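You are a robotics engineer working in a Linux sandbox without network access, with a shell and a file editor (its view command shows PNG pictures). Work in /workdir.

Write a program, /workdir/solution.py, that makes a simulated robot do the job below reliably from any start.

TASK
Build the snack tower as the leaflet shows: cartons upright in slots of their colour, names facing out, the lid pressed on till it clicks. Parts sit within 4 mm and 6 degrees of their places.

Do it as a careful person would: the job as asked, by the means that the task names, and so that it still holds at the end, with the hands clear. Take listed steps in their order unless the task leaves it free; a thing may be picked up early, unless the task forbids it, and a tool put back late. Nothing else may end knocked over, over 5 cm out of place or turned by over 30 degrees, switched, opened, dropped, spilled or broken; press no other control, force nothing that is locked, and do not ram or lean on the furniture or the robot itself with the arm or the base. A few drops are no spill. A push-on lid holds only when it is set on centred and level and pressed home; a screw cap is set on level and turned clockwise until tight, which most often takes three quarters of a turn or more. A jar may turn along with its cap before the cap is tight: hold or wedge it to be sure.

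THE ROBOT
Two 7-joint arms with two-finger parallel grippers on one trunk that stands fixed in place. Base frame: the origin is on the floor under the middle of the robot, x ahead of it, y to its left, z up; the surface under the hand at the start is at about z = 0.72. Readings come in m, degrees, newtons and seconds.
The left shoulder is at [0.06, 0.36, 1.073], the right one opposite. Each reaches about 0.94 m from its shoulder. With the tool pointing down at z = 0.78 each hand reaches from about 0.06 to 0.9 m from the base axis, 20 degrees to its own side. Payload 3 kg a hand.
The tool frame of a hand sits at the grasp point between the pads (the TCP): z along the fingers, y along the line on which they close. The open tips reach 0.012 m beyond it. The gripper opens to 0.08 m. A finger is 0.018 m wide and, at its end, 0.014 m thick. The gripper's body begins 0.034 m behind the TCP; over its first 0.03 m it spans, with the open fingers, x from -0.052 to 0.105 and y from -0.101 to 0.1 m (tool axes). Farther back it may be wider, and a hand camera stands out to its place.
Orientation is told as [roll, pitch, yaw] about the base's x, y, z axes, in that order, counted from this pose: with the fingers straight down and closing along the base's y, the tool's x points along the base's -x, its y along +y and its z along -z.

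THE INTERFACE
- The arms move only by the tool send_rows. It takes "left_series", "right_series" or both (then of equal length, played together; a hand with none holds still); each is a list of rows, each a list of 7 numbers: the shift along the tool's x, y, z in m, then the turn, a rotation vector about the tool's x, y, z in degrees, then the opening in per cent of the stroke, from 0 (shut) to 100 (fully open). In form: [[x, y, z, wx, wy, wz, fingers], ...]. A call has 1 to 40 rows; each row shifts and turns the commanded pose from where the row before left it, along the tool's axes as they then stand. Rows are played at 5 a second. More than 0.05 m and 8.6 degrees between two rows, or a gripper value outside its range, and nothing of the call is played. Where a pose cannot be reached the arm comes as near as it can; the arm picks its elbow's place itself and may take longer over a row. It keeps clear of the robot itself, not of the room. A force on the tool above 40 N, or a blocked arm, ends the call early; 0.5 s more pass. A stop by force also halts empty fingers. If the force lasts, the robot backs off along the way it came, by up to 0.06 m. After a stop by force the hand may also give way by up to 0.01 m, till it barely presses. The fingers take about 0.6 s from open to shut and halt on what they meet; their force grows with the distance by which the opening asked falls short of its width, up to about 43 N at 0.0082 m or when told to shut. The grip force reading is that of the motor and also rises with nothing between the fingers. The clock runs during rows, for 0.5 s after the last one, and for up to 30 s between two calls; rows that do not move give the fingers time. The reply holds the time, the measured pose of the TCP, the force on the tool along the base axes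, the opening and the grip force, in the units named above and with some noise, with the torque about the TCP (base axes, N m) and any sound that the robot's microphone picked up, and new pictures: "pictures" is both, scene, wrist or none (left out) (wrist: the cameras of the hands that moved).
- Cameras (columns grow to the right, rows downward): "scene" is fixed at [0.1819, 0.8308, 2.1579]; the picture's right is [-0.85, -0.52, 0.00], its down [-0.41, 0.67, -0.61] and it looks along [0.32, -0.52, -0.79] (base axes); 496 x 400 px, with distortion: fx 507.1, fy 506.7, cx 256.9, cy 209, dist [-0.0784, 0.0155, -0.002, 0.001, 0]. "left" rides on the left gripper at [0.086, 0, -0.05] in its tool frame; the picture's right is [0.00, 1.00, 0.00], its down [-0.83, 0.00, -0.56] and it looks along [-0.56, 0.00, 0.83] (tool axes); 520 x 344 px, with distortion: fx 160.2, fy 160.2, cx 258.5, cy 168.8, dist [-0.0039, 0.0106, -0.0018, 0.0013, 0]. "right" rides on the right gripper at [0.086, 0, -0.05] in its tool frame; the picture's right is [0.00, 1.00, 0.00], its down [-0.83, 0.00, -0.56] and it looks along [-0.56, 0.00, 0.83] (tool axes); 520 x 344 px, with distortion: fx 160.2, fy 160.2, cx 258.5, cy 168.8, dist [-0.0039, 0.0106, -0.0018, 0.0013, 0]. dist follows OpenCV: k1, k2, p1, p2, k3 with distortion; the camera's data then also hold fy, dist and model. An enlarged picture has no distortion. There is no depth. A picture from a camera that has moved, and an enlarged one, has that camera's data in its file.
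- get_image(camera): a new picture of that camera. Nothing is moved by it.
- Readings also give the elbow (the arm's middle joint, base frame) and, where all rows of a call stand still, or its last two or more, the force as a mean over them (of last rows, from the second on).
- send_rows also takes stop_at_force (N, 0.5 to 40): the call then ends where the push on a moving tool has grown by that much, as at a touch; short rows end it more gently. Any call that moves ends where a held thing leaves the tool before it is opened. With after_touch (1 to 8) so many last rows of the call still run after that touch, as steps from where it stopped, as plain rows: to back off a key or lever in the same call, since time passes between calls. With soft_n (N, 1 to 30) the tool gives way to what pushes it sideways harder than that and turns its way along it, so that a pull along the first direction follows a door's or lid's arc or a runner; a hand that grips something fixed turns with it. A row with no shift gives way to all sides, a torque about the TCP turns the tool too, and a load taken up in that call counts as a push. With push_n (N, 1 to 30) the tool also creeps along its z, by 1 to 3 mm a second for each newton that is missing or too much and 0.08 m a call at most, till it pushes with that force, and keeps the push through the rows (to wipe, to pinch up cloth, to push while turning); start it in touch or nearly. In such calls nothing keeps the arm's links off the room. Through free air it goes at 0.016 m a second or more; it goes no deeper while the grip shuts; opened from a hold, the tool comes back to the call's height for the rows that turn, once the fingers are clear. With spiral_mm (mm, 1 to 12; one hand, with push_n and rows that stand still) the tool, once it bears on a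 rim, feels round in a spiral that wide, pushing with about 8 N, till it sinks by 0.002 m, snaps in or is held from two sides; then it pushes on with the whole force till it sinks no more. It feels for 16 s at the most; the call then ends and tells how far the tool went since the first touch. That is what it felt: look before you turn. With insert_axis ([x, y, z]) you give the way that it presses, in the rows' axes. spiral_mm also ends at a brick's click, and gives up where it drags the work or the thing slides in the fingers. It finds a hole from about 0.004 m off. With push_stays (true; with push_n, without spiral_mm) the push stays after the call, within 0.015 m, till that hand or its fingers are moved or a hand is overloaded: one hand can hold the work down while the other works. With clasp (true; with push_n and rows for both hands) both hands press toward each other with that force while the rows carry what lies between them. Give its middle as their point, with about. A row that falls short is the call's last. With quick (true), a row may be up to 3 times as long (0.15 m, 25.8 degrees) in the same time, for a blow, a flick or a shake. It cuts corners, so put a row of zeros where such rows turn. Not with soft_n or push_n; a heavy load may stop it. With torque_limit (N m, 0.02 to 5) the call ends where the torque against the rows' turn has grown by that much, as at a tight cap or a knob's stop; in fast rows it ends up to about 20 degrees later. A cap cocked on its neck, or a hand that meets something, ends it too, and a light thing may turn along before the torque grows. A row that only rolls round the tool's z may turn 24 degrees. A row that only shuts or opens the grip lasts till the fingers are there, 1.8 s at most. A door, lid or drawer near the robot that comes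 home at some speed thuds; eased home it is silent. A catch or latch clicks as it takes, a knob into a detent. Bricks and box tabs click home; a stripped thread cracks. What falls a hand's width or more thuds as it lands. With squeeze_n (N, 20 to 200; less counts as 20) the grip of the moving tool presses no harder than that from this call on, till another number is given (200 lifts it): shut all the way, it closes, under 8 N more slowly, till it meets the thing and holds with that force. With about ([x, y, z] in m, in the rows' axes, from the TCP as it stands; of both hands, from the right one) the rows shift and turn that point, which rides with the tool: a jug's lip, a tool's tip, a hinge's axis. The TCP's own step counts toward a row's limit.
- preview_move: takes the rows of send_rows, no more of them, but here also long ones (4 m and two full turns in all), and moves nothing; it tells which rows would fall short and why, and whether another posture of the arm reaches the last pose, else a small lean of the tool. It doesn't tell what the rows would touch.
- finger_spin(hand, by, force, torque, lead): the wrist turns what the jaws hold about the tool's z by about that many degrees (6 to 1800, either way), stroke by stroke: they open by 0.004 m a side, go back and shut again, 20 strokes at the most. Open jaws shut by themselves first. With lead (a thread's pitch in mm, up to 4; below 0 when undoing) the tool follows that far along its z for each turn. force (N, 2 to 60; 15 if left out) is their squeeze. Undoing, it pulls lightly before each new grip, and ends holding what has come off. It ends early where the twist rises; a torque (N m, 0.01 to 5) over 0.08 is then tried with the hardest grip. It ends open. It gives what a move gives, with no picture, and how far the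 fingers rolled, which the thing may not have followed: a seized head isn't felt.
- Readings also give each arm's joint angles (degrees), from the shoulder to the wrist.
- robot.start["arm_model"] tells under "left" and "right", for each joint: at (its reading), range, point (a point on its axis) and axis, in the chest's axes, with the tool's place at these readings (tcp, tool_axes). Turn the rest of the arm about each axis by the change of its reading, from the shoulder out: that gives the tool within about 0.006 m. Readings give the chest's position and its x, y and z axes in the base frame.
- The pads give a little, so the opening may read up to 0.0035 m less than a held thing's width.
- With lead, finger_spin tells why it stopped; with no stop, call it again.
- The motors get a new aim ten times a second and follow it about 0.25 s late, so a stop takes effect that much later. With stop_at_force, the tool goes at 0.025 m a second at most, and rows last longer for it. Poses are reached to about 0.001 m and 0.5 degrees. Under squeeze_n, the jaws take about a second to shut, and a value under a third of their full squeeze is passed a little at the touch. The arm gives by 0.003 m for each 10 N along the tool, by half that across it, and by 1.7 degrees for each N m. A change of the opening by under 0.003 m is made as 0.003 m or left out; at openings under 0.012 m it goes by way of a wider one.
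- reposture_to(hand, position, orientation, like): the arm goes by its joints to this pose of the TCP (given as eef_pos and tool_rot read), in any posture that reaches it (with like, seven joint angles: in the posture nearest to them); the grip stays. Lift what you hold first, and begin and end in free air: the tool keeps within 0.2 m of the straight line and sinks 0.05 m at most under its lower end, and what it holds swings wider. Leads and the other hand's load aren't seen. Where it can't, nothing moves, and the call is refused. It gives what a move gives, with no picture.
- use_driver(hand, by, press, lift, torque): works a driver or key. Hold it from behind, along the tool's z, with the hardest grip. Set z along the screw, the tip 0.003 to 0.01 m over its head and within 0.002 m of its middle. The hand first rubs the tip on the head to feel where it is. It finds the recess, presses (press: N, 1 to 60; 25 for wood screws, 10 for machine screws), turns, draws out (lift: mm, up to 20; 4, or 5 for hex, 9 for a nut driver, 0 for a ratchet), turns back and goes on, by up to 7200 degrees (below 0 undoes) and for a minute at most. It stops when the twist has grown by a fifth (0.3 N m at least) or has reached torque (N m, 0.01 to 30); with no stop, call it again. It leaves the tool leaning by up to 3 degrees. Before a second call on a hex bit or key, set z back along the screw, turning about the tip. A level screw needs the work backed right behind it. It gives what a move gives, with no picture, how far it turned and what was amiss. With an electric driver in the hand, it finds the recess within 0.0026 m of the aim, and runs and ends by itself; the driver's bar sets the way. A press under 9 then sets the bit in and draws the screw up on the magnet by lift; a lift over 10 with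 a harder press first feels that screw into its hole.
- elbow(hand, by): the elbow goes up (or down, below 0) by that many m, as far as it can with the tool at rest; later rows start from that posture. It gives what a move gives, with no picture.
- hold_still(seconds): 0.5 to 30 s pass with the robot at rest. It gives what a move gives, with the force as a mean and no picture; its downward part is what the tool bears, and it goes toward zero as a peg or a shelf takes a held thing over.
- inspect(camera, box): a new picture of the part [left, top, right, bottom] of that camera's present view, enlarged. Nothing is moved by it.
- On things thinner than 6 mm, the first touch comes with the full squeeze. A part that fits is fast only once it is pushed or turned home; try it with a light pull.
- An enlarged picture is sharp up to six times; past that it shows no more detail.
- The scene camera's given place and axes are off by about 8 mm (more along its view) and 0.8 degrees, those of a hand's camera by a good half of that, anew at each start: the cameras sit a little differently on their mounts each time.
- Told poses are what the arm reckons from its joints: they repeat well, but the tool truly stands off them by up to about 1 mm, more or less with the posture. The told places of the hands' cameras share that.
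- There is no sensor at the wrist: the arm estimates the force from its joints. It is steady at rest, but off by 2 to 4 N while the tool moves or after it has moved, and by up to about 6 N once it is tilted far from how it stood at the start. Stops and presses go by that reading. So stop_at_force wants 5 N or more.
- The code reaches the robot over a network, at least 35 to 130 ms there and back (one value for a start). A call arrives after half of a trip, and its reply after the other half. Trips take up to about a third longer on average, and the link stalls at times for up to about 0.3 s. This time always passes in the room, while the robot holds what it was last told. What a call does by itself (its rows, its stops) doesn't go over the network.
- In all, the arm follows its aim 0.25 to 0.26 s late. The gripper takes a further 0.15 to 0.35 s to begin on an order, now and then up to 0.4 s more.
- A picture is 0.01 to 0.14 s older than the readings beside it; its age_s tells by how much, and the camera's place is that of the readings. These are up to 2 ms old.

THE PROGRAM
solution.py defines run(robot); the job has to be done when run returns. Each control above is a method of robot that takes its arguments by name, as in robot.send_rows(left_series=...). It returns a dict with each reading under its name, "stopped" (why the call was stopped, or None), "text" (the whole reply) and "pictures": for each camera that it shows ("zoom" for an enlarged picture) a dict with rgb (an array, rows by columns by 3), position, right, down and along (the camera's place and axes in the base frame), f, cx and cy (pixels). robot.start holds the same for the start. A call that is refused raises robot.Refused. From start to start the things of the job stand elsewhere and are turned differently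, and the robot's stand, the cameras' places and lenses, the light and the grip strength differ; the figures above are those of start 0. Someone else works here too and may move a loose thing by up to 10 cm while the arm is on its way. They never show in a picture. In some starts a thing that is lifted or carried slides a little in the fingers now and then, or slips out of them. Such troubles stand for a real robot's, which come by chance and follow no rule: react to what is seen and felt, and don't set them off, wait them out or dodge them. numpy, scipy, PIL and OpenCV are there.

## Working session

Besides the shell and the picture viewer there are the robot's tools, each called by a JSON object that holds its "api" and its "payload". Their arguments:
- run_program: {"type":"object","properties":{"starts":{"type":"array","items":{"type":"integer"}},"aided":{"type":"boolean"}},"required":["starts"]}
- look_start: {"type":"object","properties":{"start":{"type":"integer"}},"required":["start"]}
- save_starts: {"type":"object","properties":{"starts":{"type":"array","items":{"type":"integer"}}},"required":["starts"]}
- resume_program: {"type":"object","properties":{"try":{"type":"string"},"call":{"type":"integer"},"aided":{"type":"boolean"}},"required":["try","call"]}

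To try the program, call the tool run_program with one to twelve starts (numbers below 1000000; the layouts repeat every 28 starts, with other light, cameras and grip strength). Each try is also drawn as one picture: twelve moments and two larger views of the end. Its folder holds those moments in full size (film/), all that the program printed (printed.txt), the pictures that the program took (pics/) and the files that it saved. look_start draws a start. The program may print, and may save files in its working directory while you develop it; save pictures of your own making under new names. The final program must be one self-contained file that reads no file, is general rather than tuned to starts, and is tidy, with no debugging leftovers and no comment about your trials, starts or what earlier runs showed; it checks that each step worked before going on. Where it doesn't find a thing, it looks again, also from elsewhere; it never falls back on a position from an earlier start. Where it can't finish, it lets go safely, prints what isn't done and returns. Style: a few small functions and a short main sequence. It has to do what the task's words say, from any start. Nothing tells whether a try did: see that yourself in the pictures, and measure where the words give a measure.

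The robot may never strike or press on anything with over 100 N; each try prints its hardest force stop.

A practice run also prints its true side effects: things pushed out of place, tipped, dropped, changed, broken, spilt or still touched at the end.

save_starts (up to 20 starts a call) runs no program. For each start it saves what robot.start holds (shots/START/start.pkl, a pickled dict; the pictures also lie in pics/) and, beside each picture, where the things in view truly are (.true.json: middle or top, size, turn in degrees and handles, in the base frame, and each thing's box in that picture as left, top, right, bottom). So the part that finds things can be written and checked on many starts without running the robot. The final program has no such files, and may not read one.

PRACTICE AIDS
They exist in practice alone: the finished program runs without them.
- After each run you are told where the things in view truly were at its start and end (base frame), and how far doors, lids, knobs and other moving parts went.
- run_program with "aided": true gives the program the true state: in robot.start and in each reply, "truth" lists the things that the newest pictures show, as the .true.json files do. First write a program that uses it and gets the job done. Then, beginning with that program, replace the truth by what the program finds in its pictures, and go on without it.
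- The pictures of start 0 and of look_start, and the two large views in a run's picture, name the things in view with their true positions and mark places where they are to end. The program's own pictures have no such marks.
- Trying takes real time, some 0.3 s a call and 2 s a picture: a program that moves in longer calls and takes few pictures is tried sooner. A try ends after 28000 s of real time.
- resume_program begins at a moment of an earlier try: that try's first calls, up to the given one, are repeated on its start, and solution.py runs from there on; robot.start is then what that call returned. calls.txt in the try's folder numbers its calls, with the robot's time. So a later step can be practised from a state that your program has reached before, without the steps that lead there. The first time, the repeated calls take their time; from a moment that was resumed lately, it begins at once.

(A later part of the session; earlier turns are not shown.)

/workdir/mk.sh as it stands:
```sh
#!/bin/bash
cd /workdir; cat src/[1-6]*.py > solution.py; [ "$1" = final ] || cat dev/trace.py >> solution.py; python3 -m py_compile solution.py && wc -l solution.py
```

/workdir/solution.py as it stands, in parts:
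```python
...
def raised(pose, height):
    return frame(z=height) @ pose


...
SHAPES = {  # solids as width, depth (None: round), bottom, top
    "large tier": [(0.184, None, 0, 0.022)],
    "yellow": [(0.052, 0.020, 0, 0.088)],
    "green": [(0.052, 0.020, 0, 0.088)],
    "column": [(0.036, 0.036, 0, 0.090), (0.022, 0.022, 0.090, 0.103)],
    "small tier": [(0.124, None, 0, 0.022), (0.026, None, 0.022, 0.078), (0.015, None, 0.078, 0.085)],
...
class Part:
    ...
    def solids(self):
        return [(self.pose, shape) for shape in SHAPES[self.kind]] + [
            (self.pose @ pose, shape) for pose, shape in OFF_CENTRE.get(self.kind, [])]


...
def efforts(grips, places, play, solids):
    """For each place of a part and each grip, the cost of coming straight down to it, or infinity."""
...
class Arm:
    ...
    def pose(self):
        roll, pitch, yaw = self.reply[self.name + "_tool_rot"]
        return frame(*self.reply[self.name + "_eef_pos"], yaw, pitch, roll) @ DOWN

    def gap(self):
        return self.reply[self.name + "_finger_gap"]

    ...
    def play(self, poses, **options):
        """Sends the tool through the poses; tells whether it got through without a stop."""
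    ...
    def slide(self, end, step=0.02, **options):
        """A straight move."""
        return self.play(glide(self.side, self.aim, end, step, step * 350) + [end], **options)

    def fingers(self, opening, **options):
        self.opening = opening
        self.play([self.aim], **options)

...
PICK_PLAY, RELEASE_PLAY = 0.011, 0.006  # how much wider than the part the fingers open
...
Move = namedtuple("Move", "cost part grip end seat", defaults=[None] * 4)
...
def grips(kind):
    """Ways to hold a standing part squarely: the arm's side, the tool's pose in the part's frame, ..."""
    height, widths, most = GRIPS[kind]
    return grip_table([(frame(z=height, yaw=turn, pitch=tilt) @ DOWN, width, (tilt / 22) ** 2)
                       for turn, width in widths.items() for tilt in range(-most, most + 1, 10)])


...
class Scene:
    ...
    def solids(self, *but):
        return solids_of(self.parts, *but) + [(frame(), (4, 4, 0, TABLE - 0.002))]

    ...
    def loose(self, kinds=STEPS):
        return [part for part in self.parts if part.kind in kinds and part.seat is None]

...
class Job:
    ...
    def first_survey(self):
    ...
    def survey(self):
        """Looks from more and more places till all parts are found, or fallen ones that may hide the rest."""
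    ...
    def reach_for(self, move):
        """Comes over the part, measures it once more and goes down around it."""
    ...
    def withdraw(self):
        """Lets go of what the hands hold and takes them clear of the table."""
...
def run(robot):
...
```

```bash
cd /workdir && grep -h "^ *[0-9.]* take" runs/0{33,34,36,37,65,66,67}_*/log.txt | awk '{print $3,$10}' | sort | uniq -c; for r in 022_start0 022_start12 022_start3; do echo == $r; cat runs/$r/printed.txt | cut -c1-300 | head -40; done; tail -32 runs/022_start0/solution.py; ls runs | grep "^02[0-5]\|^01[7-9]"
```

```text
     37 column w36
    191 green w20
     29 green w52
     36 lid w24
     62 purple w16
      3 purple w19
      1 purple w31
    246 purple w38
      4 purple w40
      7 purple w41
     22 small 0
     12 small 10
      7 small 20
     33 topper w2
     64 yellow w20
      3 yellow w33
     73 yellow w52
== 022_start0
green cracker carton [0.65, 0.144, 0.753] -97.0 53 [0.052, 0.02, 0.088]
gold square column [0.667, 0.007, 0.738] 153.0 90 [0.036, 0.036, 0.103]
purple sweet carton [0.624, 0.174, 0.739] -171.0 90 [0.038, 0.016, 0.07]
pink thank-you topper [0.698, -0.346, 0.791] -92.0 90 [0.062, 0.005, 0.109]
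real 267s cpu 15s views 37
== 022_start12
a purple is not where it was
yellow wafer carton [0.487, -0.234, 0.739] -178.0 90 [0.052, 0.02, 0.088]
green cracker carton [0.715, 0.239, 0.739] 71.0 81 [0.052, 0.02, 0.088]
gold square column [0.704, 0.076, 0.76] 49.0 90 [0.036, 0.036, 0.103]
purple sweet carton [0.647, 0.222, 0.728] -81.0 90 [0.038, 0.016, 0.07]
purple sweet carton [0.773, -0.195, 0.728] 43.0 90 [0.038, 0.016, 0.07]
purple sweet carton [0.54, -0.273, 0.728] -154.0 90 [0.038, 0.016, 0.07]
real 253s cpu 15s views 41
== 022_start3
green cracker carton [0.665, 0.053, 0.73] 24.0 90 [0.052, 0.02, 0.088]
yellow wafer carton [0.647, -0.156, 0.73] 48.0 90 [0.052, 0.02, 0.088]
gold square column [0.525, -0.164, 0.738] -93.0 90 [0.036, 0.036, 0.103]
purple sweet carton [0.854, -0.265, 0.739] -155.0 90 [0.038, 0.016, 0.07]
purple sweet carton [0.751, -0.243, 0.728] -17.0 90 [0.038, 0.016, 0.07]
pink thank-you topper [0.599, -0.397, 0.749] -89.0 90 [0.062, 0.005, 0.109]
real 277s cpu 15s views 41
    try: _run(_R[0])
    except Exception: _log(traceback.format_exc());print(traceback.format_exc()[-600:])
    print('real %.0fs cpu %.0fs views %d'%(time.time()-t,time.process_time(),len(_V)))
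    for v in _V: v['rgb']=cv2.imencode('.jpg',v['rgb'],[1,97,cv2.IMWRITE_JPEG_SAMPLING_FACTOR,cv2.IMWRITE_JPEG_SAMPLING_FACTOR_444])[1]
    pickle.dump(dict(views=_V,grey={a.name:a.grey for a in _T['job'].arms.values()},mount={a.name:a.mount for a in _T['job'].arms.values()}),open('log.pkl','wb'))
def _run(robot):
    job=Job(robot);job.first_survey();sc=job.scene;rng=np.random.default_rng(int(sc.one('lid').pose[0,3]*1e4))
    for kind,sign in(('purple',1),('purple',-1),('yellow',rng.choice([-1,1])),('green',rng.choice([-1,1])),('column',1),('topper',1)):
        ms=[best_move(p,[raised(p.pose,.08)],sc.solids(p)) for p in sc.loose([kind])]
        m=cheapest(ms)
        if m.cost==np.inf: continue
        try:
            arm=job.take(m);arm.slide(raised(arm.aim,.09 if kind!='topper' else .05))
            P=m.part.pose;Q=raised(P,.09 if kind!='topper' else .05)@frame(z=.07)@frame(roll=22*sign)@frame(z=-.07)
            arm.slide(Q@arm.hold);arm.load=None;arm.fingers(.06);arm.slide(raised(arm.aim,.05))
        except Surprise as e:
            print(e)
            for a in job.arms.values(): a.load=None
        sc.parts.remove(m.part)
    job.overview()
    truth={}
    for v in _V[-8:]:
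        for t in v['truth']:
            if t['name'].split()[0] in _KIND and (t.get('tilt') or 0)>5: truth[t['name'],tuple(t['centre'])]=t
    for t in truth.values():
        print(t['name'],t['centre'],t['yaw'],t['tilt'],t['size'])
        side=1 if t['centre'][1]>-.05 else -1;arm=job.call_up(side)
        poses=[frame(*t['centre'][:2],z,yaw)@frame(x=out,pitch=-pitch)@DOWN for z in(.84,.88,.93) for pitch,out in((30,.03),(0,-.02)) for yaw in (0,60,-60,120,-120,180)]
        arm.travel(job.vantage(arm,poses,np.array([t['centre']])+.01*UP,arm.aim),job.solids());v=arm.look()
        u=v.project(np.array([t['centre']]))[0]
        p=robot.inspect(camera=arm.name,box=[int(x) for x in np.clip([u[0]-90,u[1]-60,u[0]+90,u[1]+60],0,[520,344,520,344])])['pictures']['zoom']
        _V.append(dict(_V[-1],rgb=p['rgb'],told=View(arm,p,arm.pose(),.08).told,focal=p['f'],middle=np.array([p['cx'],p['cy']])))
017_start1
018_start1
019_start1
020_start3
021_start29
021_start35
022_start0
022_start10
022_start12
022_start3
023_start10
024_start10
025_start28
025_start30
025_start31
025_start32
025_start33
025_start34
025_start36
025_start37
025_start38
025_start39
025_start40
025_start41
```

```bash
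cd /workdir && cat > dev/mkbite.py <<'EOF'
# practice program: wide grips with several bites, logging gap and force
import subprocess,sys
subprocess.run('/workdir/mk.sh')
open('/workdir/solution.py','a').write('''
BITES=%s
def _st(arm): return '%%.1f/%%.1f%%s'%%(arm.gap()*1000,arm.reply[arm.name+'_grasp_force'],' '+arm.reply['heard'] if arm.reply.get('heard') else '')
def _run(robot):
    job=Job(robot);_T['job']=job;job.first_survey();sc=job.scene
    for k,part in enumerate(sorted(sc.loose(['yellow']),key=lambda p:p.pose[0,3])+sc.loose(['green'])):
        ways=grips(part.kind);ways=ways[ways.width>.05]
        c=efforts(ways,[part.pose],PICK_PLAY,sc.solids(part))[0]
        if c.min()>10: continue
        m=Move(0,part,ways[c.argmin()],part.pose)
        try: arm=job.reach_for(m)
        except Surprise as e: print(e);job.survey();continue
        bite=BITES[k%%len(BITES)];out=[]
        arm.fingers(.052-bite,squeeze_n=20);out.append(_st(arm));g=arm.aim
        arm.play([g]*2);out.append(_st(arm))
        arm.play([raised(g,.02),raised(g,.04)]);out.append(_st(arm))
        arm.play([arm.aim]*10);out.append(_st(arm))
        arm.slide(g,.005);out.append(_st(arm))
        arm.fingers(.063);arm.slide(raised(g,.05))
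        print(part.kind,arm.name,'bite',bite,*out)
    job.withdraw()
'''%sys.argv[1])
EOF
python3 dev/mkbite.py "[0.0045,0.003,0.002]"
```

```text
1688 solution.py
```

{"api": "run_program", "payload": {"starts": [23,0,3,9]}}

```text
start 23: the program ran to its end; ended at 198 s after 93 calls; force stops 0; side effects: none; picture: runs/068_start23/film.png
truly, at the start (base frame, m): large round tier middle [0.795, 0.05, 0.731], turned -90.0 degrees; yellow wafer carton middle [0.744, 0.186, 0.764], turned 179.0 degrees; green cracker carton middle [0.788, 0.231, 0.764], turned -174.0 degrees; yellow wafer carton middle [0.589, 0.037, 0.764], turned 141.0 degrees; green cracker carton middle [0.766, 0.292, 0.764], turned 148.0 degrees; yellow wafer carton middle [0.673, 0.187, 0.764], turned -40.0 degrees; green cracker carton middle [0.575, 0.29, 0.764], turned 79.0 degrees; gold square column middle [0.685, 0.254, 0.771], turned -175.0 degrees; small round tier middle [0.821, -0.181, 0.762], turned -82.0 degrees; purple sweet carton middle [0.65, 0.037, 0.755], turned 93.0 degrees; purple sweet carton middle [0.597, -0.322, 0.755], turned 170.0 degrees; purple sweet carton middle [0.845, -0.326, 0.755], turned -44.0 degrees; purple sweet carton middle [0.579, -0.031, 0.755], turned 177.0 degrees; pink thank-you topper middle [0.676, -0.245, 0.78], turned -90.0 degrees; round lid with gold knob middle [0.677, -0.121, 0.738], turned -92.0 degrees; banknote on a skewer middle [0.652, -0.4, 0.849], turned -90.0 degrees
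truly, at the end (base frame, m): large round tier middle [0.795, 0.05, 0.731], turned -90.0 degrees; yellow wafer carton middle [0.744, 0.186, 0.764], turned 179.0 degrees; green cracker carton middle [0.787, 0.231, 0.764], turned -174.0 degrees; yellow wafer carton middle [0.589, 0.037, 0.764], turned 142.0 degrees; green cracker carton middle [0.765, 0.292, 0.764], turned 147.0 degrees; yellow wafer carton middle [0.673, 0.187, 0.764], turned -39.0 degrees; green cracker carton middle [0.575, 0.291, 0.764], turned 79.0 degrees; gold square column middle [0.685, 0.254, 0.771], turned -175.0 degrees; small round tier middle [0.821, -0.181, 0.762], turned -82.0 degrees; purple sweet carton middle [0.65, 0.037, 0.755], turned 93.0 degrees; purple sweet carton middle [0.597, -0.322, 0.755], turned 170.0 degrees; purple sweet carton middle [0.845, -0.326, 0.755], turned -44.0 degrees; purple sweet carton middle [0.579, -0.031, 0.755], turned 177.0 degrees; pink thank-you topper middle [0.676, -0.245, 0.78], turned -90.0 degrees; round lid with gold knob middle [0.677, -0.121, 0.738], turned -92.0 degrees; banknote on a skewer middle [0.592, -0.445, 0.849], turned -90.0 degrees
yellow right bite 0.0045 48.8/11.7 48.8/11.7 48.8/11.9 48.8/12.0 48.8/11.4
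yellow left bite 0.003 50.1/10.7 50.1/10.7 50.1/10.7 50.1/10.2 50.1/10.5
green left bite 0.0045 48.6/11.0 48.6/11.5 48.6/11.0 48.6/11.0 48.6/10.9
green left bite 0.003 49.1/14.5 49.3/3.1 49.4/2.6 49.4/2.7 49.4/3.1
green left bite 0.002 50.4/7.2 50.4/6.9 50.4/6.7 50.4/6.9 50.4/7.2
real 172s cpu 25s views 19

start 0: the program ran to its end; ended at 243 s after 104 calls; force stops 0; side effects: st wafer1 broken; st cracker1 broken; picture: runs/068_start0/film.png
truly, at the start (base frame, m): large round tier middle [0.796, -0.07, 0.731], turned -90.0 degrees; yellow wafer carton middle [0.611, -0.099, 0.764], turned -27.0 degrees; green cracker carton middle [0.803, 0.101, 0.764], turned 75.0 degrees; yellow wafer carton middle [0.573, 0.053, 0.764], turned 17.0 degrees; green cracker carton middle [0.697, 0.152, 0.764], turned -85.0 degrees; yellow wafer carton middle [0.58, 0.126, 0.764], turned 138.0 degrees; green cracker carton middle [0.889, 0.108, 0.764], turned 76.0 degrees; gold square column middle [0.624, -0.012, 0.771], turned 75.0 degrees; small round tier middle [0.835, -0.293, 0.762], turned -76.0 degrees; purple sweet carton middle [0.598, 0.221, 0.755], turned 129.0 degrees; purple sweet carton middle [0.614, -0.374, 0.755], turned -19.0 degrees; purple sweet carton middle [0.57, -0.237, 0.755], turned -124.0 degrees; purple sweet carton middle [0.724, -0.35, 0.755], turned 150.0 degrees; pink thank-you topper middle [0.676, -0.345, 0.78], turned -90.0 degrees; round lid with gold knob middle [0.684, -0.234, 0.738], turned -94.0 degrees; banknote on a skewer middle [0.652, -0.5, 0.849], turned -90.0 degrees
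truly, at the end (base frame, m): large round tier middle [0.796, -0.07, 0.731], turned -90.0 degrees; yellow wafer carton middle [0.61, -0.098, 0.764], turned -27.0 degrees; green cracker carton middle [0.804, 0.102, 0.764], turned 75.0 degrees; yellow wafer carton middle [0.574, 0.054, 0.764], turned 18.0 degrees; green cracker carton middle [0.698, 0.153, 0.764], turned -84.0 degrees; yellow wafer carton middle [0.58, 0.126, 0.764], turned 139.0 degrees; green cracker carton middle [0.889, 0.108, 0.764], turned 75.0 degrees; gold square column middle [0.624, -0.012, 0.771], turned 75.0 degrees; small round tier middle [0.835, -0.293, 0.762], turned -76.0 degrees; purple sweet carton middle [0.598, 0.221, 0.755], turned 129.0 degrees; purple sweet carton middle [0.614, -0.374, 0.755], turned -19.0 degrees; purple sweet carton middle [0.57, -0.237, 0.755], turned -124.0 degrees; purple sweet carton middle [0.724, -0.35, 0.755], turned 150.0 degrees; pink thank-you topper middle [0.676, -0.345, 0.78], turned -90.0 degrees; round lid with gold knob middle [0.684, -0.234, 0.738], turned -94.0 degrees; banknote on a skewer middle [0.592, -0.545, 0.849], turned -90.0 degrees
yellow left bite 0.0045 49.9/12.3 49.9/12.7 49.9/11.5 49.9/12.2 49.9/11.7
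yellow right bite 0.003 50.6/7.5 50.6/8.1 50.6/8.1 50.6/8.3 50.6/7.8
yellow right bite 0.002 46.4/25.5 crack 44.2/15.9 50.2/0.0 50.2/0.1 50.2/0.1
green left bite 0.0045 50.2/10.7 50.2/10.8 50.2/10.9 50.2/11.1 50.2/10.5
green left bite 0.003 50.6/7.6 50.6/7.4 50.6/7.5 50.6/7.8 50.6/7.6
green left bite 0.002 44.5/18.2 crack 50.2/0.0 50.2/0.0 50.2/0.1 50.2/0.1
real 203s cpu 26s views 20

start 3: the program ran to its end; ended at 177 s after 85 calls; force stops 0; side effects: none; picture: runs/068_start3/film.png
truly, at the start (base frame, m): large round tier middle [0.755, -0.103, 0.731], turned -3.0 degrees; yellow wafer carton middle [0.577, 0.124, 0.764], turned -70.0 degrees; green cracker carton middle [0.649, 0.103, 0.764], turned 68.0 degrees; yellow wafer carton middle [0.802, 0.049, 0.764], turned -63.0 degrees; green cracker carton middle [0.583, 0.05, 0.764], turned 101.0 degrees; yellow wafer carton middle [0.599, -0.109, 0.764], turned 38.0 degrees; green cracker carton middle [0.894, 0.102, 0.764], turned 62.0 degrees; gold square column middle [0.609, -0.19, 0.771], turned -107.0 degrees; small round tier middle [0.79, -0.41, 0.762], turned 165.0 degrees; purple sweet carton middle [0.807, -0.241, 0.755], turned -22.0 degrees; purple sweet carton middle [0.741, -0.253, 0.755], turned -25.0 degrees; purple sweet carton middle [0.669, -0.428, 0.755], turned -46.0 degrees; purple sweet carton middle [0.809, -0.298, 0.755], turned -166.0 degrees; pink thank-you topper middle [0.626, -0.395, 0.78], turned -90.0 degrees; round lid with gold knob middle [0.607, -0.288, 0.738], turned -90.0 degrees; banknote on a skewer middle [0.542, -0.595, 0.849], turned -90.0 degrees
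truly, at the end (base frame, m): large round tier middle [0.755, -0.103, 0.731], turned -3.0 degrees; yellow wafer carton middle [0.577, 0.124, 0.764], turned -70.0 degrees; green cracker carton middle [0.649, 0.104, 0.764], turned 68.0 degrees; yellow wafer carton middle [0.803, 0.05, 0.764], turned -63.0 degrees; green cracker carton middle [0.583, 0.05, 0.764], turned 101.0 degrees; yellow wafer carton middle [0.599, -0.109, 0.764], turned 38.0 degrees; green cracker carton middle [0.894, 0.103, 0.764], turned 62.0 degrees; gold square column middle [0.609, -0.19, 0.771], turned -107.0 degrees; small round tier middle [0.79, -0.41, 0.762], turned 165.0 degrees; purple sweet carton middle [0.807, -0.241, 0.755], turned -22.0 degrees; purple sweet carton middle [0.741, -0.253, 0.755], turned -25.0 degrees; purple sweet carton middle [0.669, -0.428, 0.755], turned -46.0 degrees; purple sweet carton middle [0.809, -0.298, 0.755], turned -166.0 degrees; pink thank-you topper middle [0.626, -0.395, 0.78], turned -90.0 degrees; round lid with gold knob middle [0.607, -0.288, 0.738], turned -90.0 degrees; banknote on a skewer middle [0.542, -0.595, 0.849], turned -90.0 degrees
yellow left bite 0.003 50.8/10.7 50.8/11.2 50.8/10.8 50.8/10.9 50.8/11.1
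yellow left bite 0.002 51.5/5.2 51.5/5.5 51.5/5.1 51.5/5.7 51.5/5.6
green left bite 0.0045 50.2/14.2 50.2/14.1 50.2/13.9 50.2/13.4 50.2/13.8
green left bite 0.002 51.2/4.5 51.2/4.7 51.2/4.8 51.2/4.8 51.2/4.8
real 157s cpu 24s views 18

start 9: the program ran to its end; ended at 228 s after 105 calls; force stops 0; side effects: none; picture: runs/068_start9/film.png
truly, at the start (base frame, m): large round tier middle [0.796, 0.03, 0.731], turned -90.0 degrees; yellow wafer carton middle [0.529, 0.101, 0.764], turned 72.0 degrees; green cracker carton middle [0.596, 0.173, 0.764], turned 112.0 degrees; yellow wafer carton middle [0.613, -0.036, 0.764], turned 168.0 degrees; green cracker carton middle [0.716, 0.242, 0.764], turned 154.0 degrees; yellow wafer carton middle [0.854, 0.182, 0.764], turned 132.0 degrees; green cracker carton middle [0.78, 0.307, 0.764], turned -165.0 degrees; gold square column middle [0.658, 0.037, 0.771], turned 4.0 degrees; small round tier middle [0.824, -0.242, 0.762], turned -8.0 degrees; purple sweet carton middle [0.585, 0.069, 0.755], turned 69.0 degrees; purple sweet carton middle [0.585, -0.234, 0.755], turned -30.0 degrees; purple sweet carton middle [0.546, -0.074, 0.755], turned 94.0 degrees; purple sweet carton middle [0.634, -0.319, 0.755], turned 118.0 degrees; pink thank-you topper middle [0.676, -0.245, 0.78], turned -90.0 degrees; round lid with gold knob middle [0.661, -0.13, 0.738], turned -83.0 degrees; banknote on a skewer middle [0.652, -0.4, 0.849], turned -90.0 degrees
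truly, at the end (base frame, m): large round tier middle [0.796, 0.03, 0.731], turned -90.0 degrees; yellow wafer carton middle [0.529, 0.1, 0.764], turned 72.0 degrees; green cracker carton middle [0.596, 0.172, 0.764], turned 112.0 degrees; yellow wafer carton middle [0.612, -0.036, 0.764], turned 169.0 degrees; green cracker carton middle [0.716, 0.242, 0.764], turned 155.0 degrees; yellow wafer carton middle [0.854, 0.182, 0.764], turned 132.0 degrees; green cracker carton middle [0.779, 0.307, 0.764], turned -164.0 degrees; gold square column middle [0.658, 0.037, 0.771], turned 4.0 degrees; small round tier middle [0.824, -0.242, 0.762], turned -8.0 degrees; purple sweet carton middle [0.585, 0.069, 0.755], turned 69.0 degrees; purple sweet carton middle [0.585, -0.234, 0.755], turned -30.0 degrees; purple sweet carton middle [0.546, -0.074, 0.755], turned 94.0 degrees; purple sweet carton middle [0.634, -0.319, 0.755], turned 118.0 degrees; pink thank-you topper middle [0.676, -0.245, 0.78], turned -90.0 degrees; round lid with gold knob middle [0.661, -0.13, 0.738], turned -83.0 degrees; banknote on a skewer middle [0.592, -0.445, 0.849], turned -90.0 degrees
yellow left bite 0.0045 50.3/11.1 50.3/11.4 50.3/11.0 50.3/11.0 50.3/11.1
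yellow left bite 0.003 51.1/5.5 51.1/5.8 51.1/5.9 51.1/5.7 51.1/5.5
yellow left bite 0.002 51.1/4.4 51.1/4.3 51.1/4.0 51.1/4.9 51.1/4.9
green left bite 0.0045 50.3/11.1 50.3/11.6 50.3/11.7 50.3/11.7 50.3/11.2
green left bite 0.003 51.1/6.1 51.1/5.9 51.1/5.8 51.1/5.9 51.1/6.1
green left bite 0.002 51.1/4.4 51.1/4.9 51.1/5.0 51.1/4.5 51.1/4.4
real 201s cpu 25s views 20
```

```bash
cd /workdir && ls runs | grep "^00[3-9]\|^01[0-6]" | tr '\n' ' '; echo; grep -l "squeeze_n" runs/0[01]*/solution.py | head -30 | tr '\n' ' '; echo; for v in 1 2 3 4; do echo == v$v; grep -n -B3 -A6 "squeeze_n" src_v$v/*.py | cut -c1-200 | head -40; done; grep -B4 "heard: crack" runs/016_start1/log.txt | cut -c1-200 | head -30
```

```text
003_start0 004_start0 005_start0 006_start4 007_start1 008_start4 009_start1 009_start10 009_start11 009_start12 009_start13 009_start2 009_start3 009_start5 009_start6 009_start7 009_start8 009_start9 010_start8 011_start12 012_start12 013_start12 014_start12 015_start12 016_start1 016_start2 016_start3 016_start5 016_start6 016_start7 
runs/006_start4/solution.py runs/007_start1/solution.py runs/008_start4/solution.py runs/011_start12/solution.py runs/012_start12/solution.py runs/015_start12/solution.py runs/016_start1/solution.py runs/016_start2/solution.py runs/016_start3/solution.py runs/016_start5/solution.py runs/016_start6/solution.py runs/016_start7/solution.py runs/017_start1/solution.py runs/018_start1/solution.py runs/019_start1/solution.py 
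== v1
src_v1/60_job.py-159-    def slide_tier(self, move):
src_v1/60_job.py-160-        """Spreads the fingers in the large tier's socket and draws it over the table."""
src_v1/60_job.py-161-        arm, tier = self.reach_for(move), move.part
src_v1/60_job.py:162:        arm.fingers(0.012, squeeze_n=200)
src_v1/60_job.py-163-        arm.slide(move.end @ move.grip.hold, 0.005, stop_at_force=25)
src_v1/60_job.py-164-        arm.fingers(0)
src_v1/60_job.py-165-        tier.pose = upright(arm.pose() @ inv(move.grip.hold), TABLE)
src_v1/60_job.py-166-        arm.slide(raised(arm.aim, 0.09))
src_v1/60_job.py-167-        if not fit([arm.look()], tier, solids_of(self.scene.parts, tier), scope=0.007) > 0.6:
src_v1/60_job.py-168-            raise Surprise("the large tier did not follow")
src_v1/60_job.py-169-
src_v1/60_job.py-170-    def take(self, move):
src_v1/60_job.py-171-        arm, part = self.reach_for(move), move.part
src_v1/60_job.py:172:        arm.fingers(0, squeeze_n=20 if part.kind in CARTONS else 200)
src_v1/60_job.py-173-        arm.load, arm.hold, arm.holds_seen = part, move.grip.hold, [move.grip.hold]
src_v1/60_job.py-174-        if not arm.holds():
src_v1/60_job.py-175-            raise Surprise(f"the fingers missed the {part.kind}")
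src_v1/60_job.py-176-        if part.kind in CARTONS:  # they give in the grip
src_v1/60_job.py-177-            sizes, across = np.array(part.shapes[0]), abs(arm.hold[:2, 1])
src_v1/60_job.py-178-            sizes[:2] -= across * (across @ sizes[:2] - arm.gap() + 0.0005)
== v2
src_v2/40_arm.py-103-    def grasp(self, kind, width):
src_v2/40_arm.py-104-        """Shuts the fingers on a part; on a carton step by step, and only so far that it stays whole."""
src_v2/40_arm.py-105-        if kind not in CARTONS:
src_v2/40_arm.py:106:            return self.fingers(0, squeeze_n=200)
src_v2/40_arm.py-107-        for opening in np.arange(width - 0.0045, 0.008, -0.003):
src_v2/40_arm.py:108:            self.fingers(opening, squeeze_n=20)
src_v2/40_arm.py-109-            if self.gap() - opening > 0.002:
src_v2/40_arm.py-110-                break
src_v2/40_arm.py-111-
src_v2/40_arm.py-112-    def travel(self, end, solids):
src_v2/40_arm.py-113-        """Goes to the pose clear of the solids, and arrives with the elbow up, where the arm is truest."""
src_v2/40_arm.py-114-        if not self.play(route(self.side, self.aim, end, self.balls(), solids)):
--
src_v2/60_job.py-175-    def slide_tier(self, move):
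src_v2/60_job.py-176-        """Spreads the fingers in the large tier's socket and draws it over the table."""
src_v2/60_job.py-177-        arm, tier = self.reach_for(move), move.part
src_v2/60_job.py:178:        arm.fingers(0.012, squeeze_n=200)
src_v2/60_job.py-179-        arm.slide(move.end @ move.grip.hold, 0.005, stop_at_force=25)
src_v2/60_job.py-180-        arm.fingers(0)
src_v2/60_job.py-181-        tier.pose = upright(arm.pose() @ inv(move.grip.hold), TABLE)
src_v2/60_job.py-182-        arm.slide(raised(arm.aim, 0.09))
src_v2/60_job.py-183-        if not fit([arm.look()], tier, solids_of(self.scene.parts, tier), scope=0.007) > 0.6:
src_v2/60_job.py-184-            raise Surprise("the large tier did not follow")
== v3
src_v3/40_arm.py-105-    def grasp(self, kind, width):
src_v3/40_arm.py-106-        """Shuts the fingers on a part; on a carton step by step, and only so far that it stays whole."""
src_v3/40_arm.py-107-        if kind not in CARTONS:
src_v3/40_arm.py:108:            return self.fingers(0, squeeze_n=200)
src_v3/40_arm.py-109-        for opening in np.arange(width - 0.0045, 0.008, -0.003):
src_v3/40_arm.py:110:            self.fingers(opening, squeeze_n=20)
src_v3/40_arm.py-111-            if self.gap() - opening > 0.002 or width > FRAIL:
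src_v3/40_arm.py-112-                break
src_v3/40_arm.py-113-
src_v3/40_arm.py-114-    def travel(self, end, solids):
src_v3/40_arm.py-115-        """Goes to the pose clear of the solids, and arrives with the elbow up, where the arm is truest."""
src_v3/40_arm.py-116-        if not self.play(route(self.side, self.aim, end, self.balls(), solids)):
--
src_v3/60_job.py-196-    def slide_tier(self, move):
src_v3/60_job.py-197-        """Spreads the fingers in the large tier's socket and draws it over the table."""
src_v3/60_job.py-198-        arm, tier = self.reach_for(move), move.part
src_v3/60_job.py:199:        arm.fingers(0.012, squeeze_n=200)
src_v3/60_job.py-200-        arm.slide(move.end @ move.grip.hold, 0.005, stop_at_force=25)
src_v3/60_job.py-201-        arm.fingers(0)
src_v3/60_job.py-202-        tier.pose = upright(arm.pose() @ inv(move.grip.hold), TABLE)
src_v3/60_job.py-203-        arm.slide(raised(arm.aim, 0.09))
src_v3/60_job.py-204-        if not fit([arm.look()], tier, solids_of(self.scene.parts, tier), scope=0.007) > 0.6:
src_v3/60_job.py-205-            raise Surprise("the large tier did not follow")
== v4
src_v4/40_arm.py-103-    def grasp(self, kind, width):
src_v4/40_arm.py-104-        """Shuts the fingers on a part; on a carton only so far that it stays whole, and step by step if held askew."""
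src_v4/40_arm.py-105-        if kind not in CARTONS:
src_v4/40_arm.py:106:            return self.fingers(0, squeeze_n=200)
src_v4/40_arm.py-107-        square = max(size for size in SHAPES[kind][0][:2] if size < width + 0.0005)
src_v4/40_arm.py-108-        for size in np.arange(square, width + 0.002, 0.003)[::-1]:
src_v4/40_arm.py:109:            self.fingers(size - 0.0045, squeeze_n=20)
src_v4/40_arm.py-110-            if self.gap() - self.opening > 0.0013:
src_v4/40_arm.py-111-                break
src_v4/40_arm.py-112-
src_v4/40_arm.py-113-    def travel(self, end, solids):
src_v4/40_arm.py-114-        """Goes to the pose clear of the solids, and arrives with the elbow up, where the arm is truest."""
src_v4/40_arm.py-115-        if not self.play(route(self.side, self.aim, end, self.balls(), solids)):
--
src_v4/60_job.py-196-    def slide_tier(self, move):
src_v4/60_job.py-197-        """Spreads the fingers in the large tier's socket and draws it over the table."""
src_v4/60_job.py-198-        arm, tier = self.reach_for(move), move.part
src_v4/60_job.py:199:        arm.fingers(0.012, squeeze_n=200)
src_v4/60_job.py-200-        arm.slide(move.end @ move.grip.hold, 0.005, stop_at_force=25)
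src_v4/60_job.py-201-        arm.fingers(0)
src_v4/60_job.py-202-        tier.pose = upright(arm.pose() @ inv(move.grip.hold), TABLE)
src_v4/60_job.py-203-        arm.slide(raised(arm.aim, 0.09))
src_v4/60_job.py-204-        if not fit([arm.look()], tier, solids_of(self.scene.parts, tier), scope=0.007) > 0.6:
src_v4/60_job.py-205-            raise Surprise("the large tier did not follow")
 113.5 take yellow cost 0.1 side 1 tilt 0 w20 (0.7197 0.2563 0.7200 y-144.6 t0.0) -> 0 (0.6795 0.0371 0.7260 y-126.4 t0.0) call 43
 121.9     elbow right [-0.0149, -0.4182, 1.386] [11.7, -27.9, -29.9, 136.8, -14.5, 68.4, -9.8]
 129.6   view 16 call 48 left (0.7209 0.2565 0.8404 y-144.8 t0.2) gap 0.0308 elb 12 aimerr [0.8 0.4 0.4 | -0.1 -0.2 0.1]
 129.6     fit confirm yellow 0.87 [1.5 -0.8 0.0 | 0.0 0.0 0.3] ERR [-1.   0.1  0. ] yaw 1 tilt 0
 134.5     !call 51 left stopped: None heard: crack F [-0.1, -0.3, 1.7] [0.7187, 0.2557, 0.7964] gap 0.016
--
 155.4     fit put_in yellow 0.84 [-0.7 -0.5 -0.1 | -0.3 0.2 -0.4] ERR [-0.4 -1.4 -0.1] yaw -0 tilt 0
 155.4 take yellow cost 0.2 side 1 tilt 10 w20 (0.6675 0.1897 0.7200 y92.6 t0.0) -> 1 (0.7248 -0.0665 0.7260 y-6.8 t0.0) call 67
 158.1   view 21 call 69 left (0.6681 0.1898 0.8404 y-87.6 t9.7) gap 0.0315 elb 25 aimerr [-0.0 0.4 0.5 | -0.0 -0.2 0.1]
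 158.1     fit confirm yellow 0.92 [-1.1 0.6 0.0 | 0.0 0.0 -0.8] ERR [-0.  -1.4  0. ] yaw -0 tilt 0
 163.0     !call 72 left stopped: None heard: crack F [0.8, -1.2, 3.7] [0.667, 0.1885, 0.797] gap 0.016
--
 190.4   view 25 call 87 left (0.7836 0.2079 0.8407 y59.7 t10.1) gap 0.0312 elb 20 aimerr [0.0 0.7 0.2 | 0.1 -0.1 0.2]
 190.4     fit confirm yellow 0.80 [-1.5 -0.3 0.0 | 0.0 0.0 -0.7] ERR [0.9 0.8 0. ] yaw -1 tilt 0
 195.3 put_in call 90
 201.3 MOVED call 91 yellow wafer carton [0.791, 0.025, 0.865] 113.0 tilt 0
 201.3     !call 91 left stopped: None heard: crack F [0.7, -0.1, 0.1] [0.7915, 0.0242, 0.8967] gap 0.016
--
 213.3 take green cost 0.0 side 1 tilt 0 w20 (0.7375 0.1312 0.7200 y174.8 t0.0) -> 0 (0.6734 -0.0266 0.7260 y-67.1 t0.0) call 101
 219.5     elbow left [0.3341, 0.288, 1.2351] [12.6, 45.7, 7.5, 85.1, -6.9, 50.0, -162.9]
 220.4   view 29 call 105 left (0.7375 0.1305 0.8407 y174.7 t0.3) gap 0.0308 elb 19 aimerr [0.0 0.5 0.2 | 0.2 0.1 0.0]
 220.4     fit confirm green 0.82 [1.0 -0.9 0.0 | 0.0 0.0 -0.2] ERR [-0.4  0.1  0. ] yaw -0 tilt 0
 225.4     !call 108 left stopped: None heard: crack F [0.9, -1.1, 2.6] [0.7371, 0.1324, 0.7966] gap 0.0148
--
 242.7     fit put_in green 0.87 [-1.1 -1.0 0.2 | 0.2 0.1 -0.5] ERR [ 0.3 -0.7  0.2] yaw -0 tilt 0
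 242.7 take green cost 0.0 side 1 tilt 0 w20 (0.8375 0.2642 0.7200 y-73.3 t0.0) -> 2 (0.7408 0.0642 0.7260 y173.4 t0.0) call 119
 246.6   view 33 call 121 left (0.8377 0.2641 0.8410 y-73.3 t0.0) gap 0.0308 elb 13 aimerr [-0.1 0.1 0.0 | 0.0 0.0 -0.0]
 246.6     fit confirm green 0.87 [1.2 0.9 0.0 | 0.0 0.0 -0.4] ERR [ 0.7 -1.7  0. ] yaw -1 tilt 0
 251.4     !call 124 left stopped: None heard: crack F [-0.8, -0.2, 0.9] [0.8385, 0.2632, 0.7965] gap 0.0156
```

```bash
cd /workdir && cat > dev/mkbite.py <<'EOF'
# practice program: grips closed by position only, logging gap and force
import subprocess,sys
subprocess.run('/workdir/mk.sh')
open('/workdir/solution.py','a').write('''
WAYS=%s
def _st(arm): return '%%.1f/%%.0f%%s'%%(arm.gap()*1000,arm.reply[arm.name+'_grasp_force'],' '+arm.reply['heard'] if arm.reply.get('heard') else '')
def _run(robot):
    job=Job(robot);_T['job']=job;job.first_survey();sc=job.scene
    for k,part in enumerate(sc.loose(['yellow'])+sc.loose(['green'])+sc.loose(['purple'])[:2]):
        wide,steps=WAYS[k%%len(WAYS)];w=SHAPES[part.kind][0][1-wide]
        ways=grips(part.kind);ways=ways[ways.width==w]
        c=efforts(ways,[part.pose],PICK_PLAY,sc.solids(part))[0]
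        if c.min()>10: continue
        m=Move(0,part,ways[c.argmin()],part.pose)
        try: arm=job.reach_for(m)
        except Surprise as e: print(e);job.survey();continue
        out=[];g=arm.aim
        for rep in range(4):
            for s in steps: arm.fingers(w+s/1000);out.append(_st(arm))
            arm.play([g]*3);out.append(_st(arm)+' |')
            arm.fingers(w+.011)
        arm.slide(raised(g,.05))
        print(part.kind,w,steps,*out)
    job.withdraw()
'''%sys.argv[1])
EOF
python3 dev/mkbite.py "[(1,[-4.5]),(1,[1,-4.5]),(0,[-4.5])]"
```

```text
1688 solution.py
```

{"api": "run_program", "payload": {"starts": [23,0]}}

```text
start 23: the program ran to its end; ended at 284 s after 164 calls; force stops 0; side effects: st cracker1 broken; st wafer2 broken; st cracker3 broken; picture: runs/069_start23/film.png
truly, at the start (base frame, m): large round tier middle [0.795, 0.05, 0.731], turned -90.0 degrees; yellow wafer carton middle [0.744, 0.186, 0.764], turned 179.0 degrees; green cracker carton middle [0.788, 0.231, 0.764], turned -174.0 degrees; yellow wafer carton middle [0.589, 0.037, 0.764], turned 141.0 degrees; green cracker carton middle [0.766, 0.292, 0.764], turned 148.0 degrees; yellow wafer carton middle [0.673, 0.187, 0.764], turned -40.0 degrees; green cracker carton middle [0.575, 0.29, 0.764], turned 79.0 degrees; gold square column middle [0.685, 0.254, 0.771], turned -175.0 degrees; small round tier middle [0.821, -0.181, 0.762], turned -82.0 degrees; purple sweet carton middle [0.65, 0.037, 0.755], turned 93.0 degrees; purple sweet carton middle [0.597, -0.322, 0.755], turned 170.0 degrees; purple sweet carton middle [0.845, -0.326, 0.755], turned -44.0 degrees; purple sweet carton middle [0.579, -0.031, 0.755], turned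 177.0 degrees; pink thank-you topper middle [0.676, -0.245, 0.78], turned -90.0 degrees; round lid with gold knob middle [0.677, -0.121, 0.738], turned -92.0 degrees; banknote on a skewer middle [0.652, -0.4, 0.849], turned -90.0 degrees
truly, at the end (base frame, m): large round tier middle [0.795, 0.05, 0.731], turned -90.0 degrees; yellow wafer carton middle [0.744, 0.186, 0.764], turned 179.0 degrees; green cracker carton middle [0.788, 0.231, 0.764], turned -173.0 degrees; yellow wafer carton middle [0.59, 0.036, 0.764], turned 141.0 degrees; green cracker carton middle [0.765, 0.292, 0.764], turned 148.0 degrees; yellow wafer carton middle [0.673, 0.188, 0.764], turned -42.0 degrees; green cracker carton middle [0.574, 0.291, 0.764], turned 79.0 degrees; gold square column middle [0.685, 0.254, 0.771], turned -175.0 degrees; small round tier middle [0.821, -0.181, 0.762], turned -82.0 degrees; purple sweet carton middle [0.65, 0.038, 0.755], turned 91.0 degrees; purple sweet carton middle [0.595, -0.322, 0.755], turned 169.0 degrees; purple sweet carton middle [0.845, -0.326, 0.755], turned -44.0 degrees; purple sweet carton middle [0.579, -0.031, 0.755], turned 177.0 degrees; pink thank-you topper middle [0.676, -0.245, 0.78], turned -90.0 degrees; round lid with gold knob middle [0.677, -0.121, 0.738], turned -92.0 degrees; banknote on a skewer middle [0.592, -0.445, 0.849], turned -90.0 degrees
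yellow 0.052 [-4.5] 42.0/18 crack 47.5/0 | 47.5/0 47.5/0 | 47.5/0 47.5/0 | 47.5/0 47.5/0 |
yellow 0.02 [-4.5] 16.5/6 16.5/6 | 16.6/5 16.6/5 | 16.6/6 16.6/6 | 16.6/6 16.6/6 |
green 0.052 [-4.5] 47.7/3 crack 47.8/4 | 47.2/8 47.2/8 | 48.0/3 48.0/4 | 47.2/8 47.2/8 |
green 0.052 [1, -4.5] 53.2/0 48.5/12 47.1/0 crack | 53.0/0 47.1/0 47.1/0 | 53.0/0 47.1/0 47.1/0 | 53.0/0 47.1/0 47.1/0 |
green 0.02 [-4.5] 17.2/14 17.0/14 | 17.2/10 17.2/9 | 17.2/9 17.2/9 | 17.2/13 17.2/13 |
purple 0.038 [-4.5] 35.9/18 35.9/18 | 35.9/17 35.9/17 | 35.7/20 35.7/21 | 35.9/17 35.9/17 |
purple 0.038 [1, -4.5] 38.9/0 36.7/27 36.7/27 | 38.6/0 36.7/25 36.7/25 | 38.6/0 36.7/25 36.7/25 | 38.6/0 36.7/25 36.7/25 |
real 239s cpu 26s views 21

start 0: the program ran to its end; ended at 312 s after 187 calls; force stops 0; side effects: none; picture: runs/069_start0/film.png
truly, at the start (base frame, m): large round tier middle [0.796, -0.07, 0.731], turned -90.0 degrees; yellow wafer carton middle [0.611, -0.099, 0.764], turned -27.0 degrees; green cracker carton middle [0.803, 0.101, 0.764], turned 75.0 degrees; yellow wafer carton middle [0.573, 0.053, 0.764], turned 17.0 degrees; green cracker carton middle [0.697, 0.152, 0.764], turned -85.0 degrees; yellow wafer carton middle [0.58, 0.126, 0.764], turned 138.0 degrees; green cracker carton middle [0.889, 0.108, 0.764], turned 76.0 degrees; gold square column middle [0.624, -0.012, 0.771], turned 75.0 degrees; small round tier middle [0.835, -0.293, 0.762], turned -76.0 degrees; purple sweet carton middle [0.598, 0.221, 0.755], turned 129.0 degrees; purple sweet carton middle [0.614, -0.374, 0.755], turned -19.0 degrees; purple sweet carton middle [0.57, -0.237, 0.755], turned -124.0 degrees; purple sweet carton middle [0.724, -0.35, 0.755], turned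 150.0 degrees; pink thank-you topper middle [0.676, -0.345, 0.78], turned -90.0 degrees; round lid with gold knob middle [0.684, -0.234, 0.738], turned -94.0 degrees; banknote on a skewer middle [0.652, -0.5, 0.849], turned -90.0 degrees
truly, at the end (base frame, m): large round tier middle [0.796, -0.07, 0.731], turned -90.0 degrees; yellow wafer carton middle [0.611, -0.1, 0.764], turned -27.0 degrees; green cracker carton middle [0.803, 0.103, 0.764], turned 75.0 degrees; yellow wafer carton middle [0.574, 0.052, 0.764], turned 17.0 degrees; green cracker carton middle [0.697, 0.152, 0.764], turned -85.0 degrees; yellow wafer carton middle [0.581, 0.126, 0.764], turned 138.0 degrees; green cracker carton middle [0.889, 0.108, 0.764], turned 75.0 degrees; gold square column middle [0.624, -0.012, 0.771], turned 75.0 degrees; small round tier middle [0.835, -0.293, 0.762], turned -76.0 degrees; purple sweet carton middle [0.598, 0.221, 0.755], turned 130.0 degrees; purple sweet carton middle [0.614, -0.374, 0.755], turned -23.0 degrees; purple sweet carton middle [0.57, -0.237, 0.755], turned -124.0 degrees; purple sweet carton middle [0.724, -0.35, 0.755], turned 150.0 degrees; pink thank-you topper middle [0.676, -0.345, 0.78], turned -90.0 degrees; round lid with gold knob middle [0.684, -0.234, 0.738], turned -94.0 degrees; banknote on a skewer middle [0.592, -0.545, 0.849], turned -90.0 degrees
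yellow 0.052 [-4.5] 49.9/12 49.9/11 | 49.9/9 49.9/9 | 49.6/12 49.6/11 | 49.9/10 49.6/9 |
yellow 0.052 [1, -4.5] 52.8/0 49.9/12 49.9/13 | 53.1/0 49.9/12 49.9/12 | 53.1/0 49.9/13 49.9/13 | 53.1/0 49.9/13 49.9/13 |
yellow 0.02 [-4.5] 18.2/14 18.2/14 | 18.2/14 18.2/13 | 18.2/13 18.2/13 | 18.2/13 18.2/13 |
green 0.052 [-4.5] 49.9/12 49.9/12 | 49.9/12 49.9/12 | 49.9/13 49.9/13 | 49.9/12 49.9/12 |
green 0.052 [1, -4.5] 53.1/0 49.9/12 49.9/12 | 52.8/0 49.9/12 49.9/12 | 52.8/0 49.9/12 49.9/12 | 52.8/0 49.9/12 49.9/12 |
green 0.02 [-4.5] 18.2/15 18.2/15 | 18.2/12 18.2/13 | 18.2/14 18.2/13 | 18.2/13 18.2/13 |
purple 0.038 [-4.5] 37.4/17 37.4/17 | 37.4/18 37.4/17 | 37.4/17 37.4/17 | 37.4/17 37.4/17 |
purple 0.038 [1, -4.5] 39.4/0 37.8/20 37.8/20 | 39.0/0 37.4/24 37.4/23 | 38.4/0 37.4/19 37.4/19 | 39.4/0 37.4/17 37.4/17 |
real 267s cpu 27s views 22
```

```bash
cd /workdir && cat > dev/mkbite.py <<'EOF'
# practice program: time series of gap and force while the fingers close
import subprocess,sys
subprocess.run('/workdir/mk.sh')
open('/workdir/solution.py','a').write('''
PLAN=%s
def _rd(arm,r): return '%%.1f/%%.0f%%s'%%(r[arm.name+'_finger_gap']*1000,r[arm.name+'_grasp_force'],' '+r['heard'] if r.get('heard') else '')
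def _run(robot):
    job=Job(robot);_T['job']=job;job.first_survey();sc=job.scene;used=[]
    r=robot.preview_move(left_series=[[0,0,0,0,0,0,50]]);print([k for k in r]);r=robot.inspect(camera='left',box=[0,0,30,20]);print([k for k in r])
    for kind,wide,trials in PLAN:
        w=SHAPES[kind][0][1-wide];ways=grips(kind);ways=ways[ways.width==w]
        opts=[(efforts(ways,[p.pose],PICK_PLAY,sc.solids(p))[0],p) for p in sc.loose([kind]) if p not in used]
        c,part=min(opts,key=lambda o:o[0].min())
        if c.min()>10: continue
        used.append(part);m=Move(0,part,ways[c.argmin()],part.pose)
        try: arm=job.reach_for(m)
        except Surprise as e: print(e);job.survey();continue
        g=arm.aim
        for bite,sq in trials:
            t0=robot.clock;arm.opening=w-bite/1000
            arm.play([raised(g,.0006)],squeeze_n=sq);out=['%%.2f:'%%(robot.clock-t0)+_rd(arm,arm.reply)]
            for i in range(6):
                r=robot.hold_still(seconds=.5) if 'left_finger_gap' not in r or i>3 else robot.inspect(camera='left',box=[0,0,30,20])
                out.append('%%.2f:'%%(robot.clock-t0)+_rd(arm,r))
            print(kind,arm.name,w,bite,sq,*out)
            arm.opening=w+.011;arm.play([g]*3)
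        arm.slide(raised(g,.05))
    job.withdraw()
'''%sys.argv[1])
EOF
python3 dev/mkbite.py "[('column',1,[(.5,200),(1,200),(1.5,200),(2,200),(3,200),(4.5,200),(1.5,20),(2,20)]),('purple',1,[(1,200),(1.5,200),(2,200),(3,200)]),('yellow',1,[(3,200),(2.5,200),(1,200),(1.5,200),(2,200),(2,20)]),('green',1,[(3,20),(2.5,20),(1,20),(1.5,20),(2,20)])]"
```

```text
1688 solution.py
```

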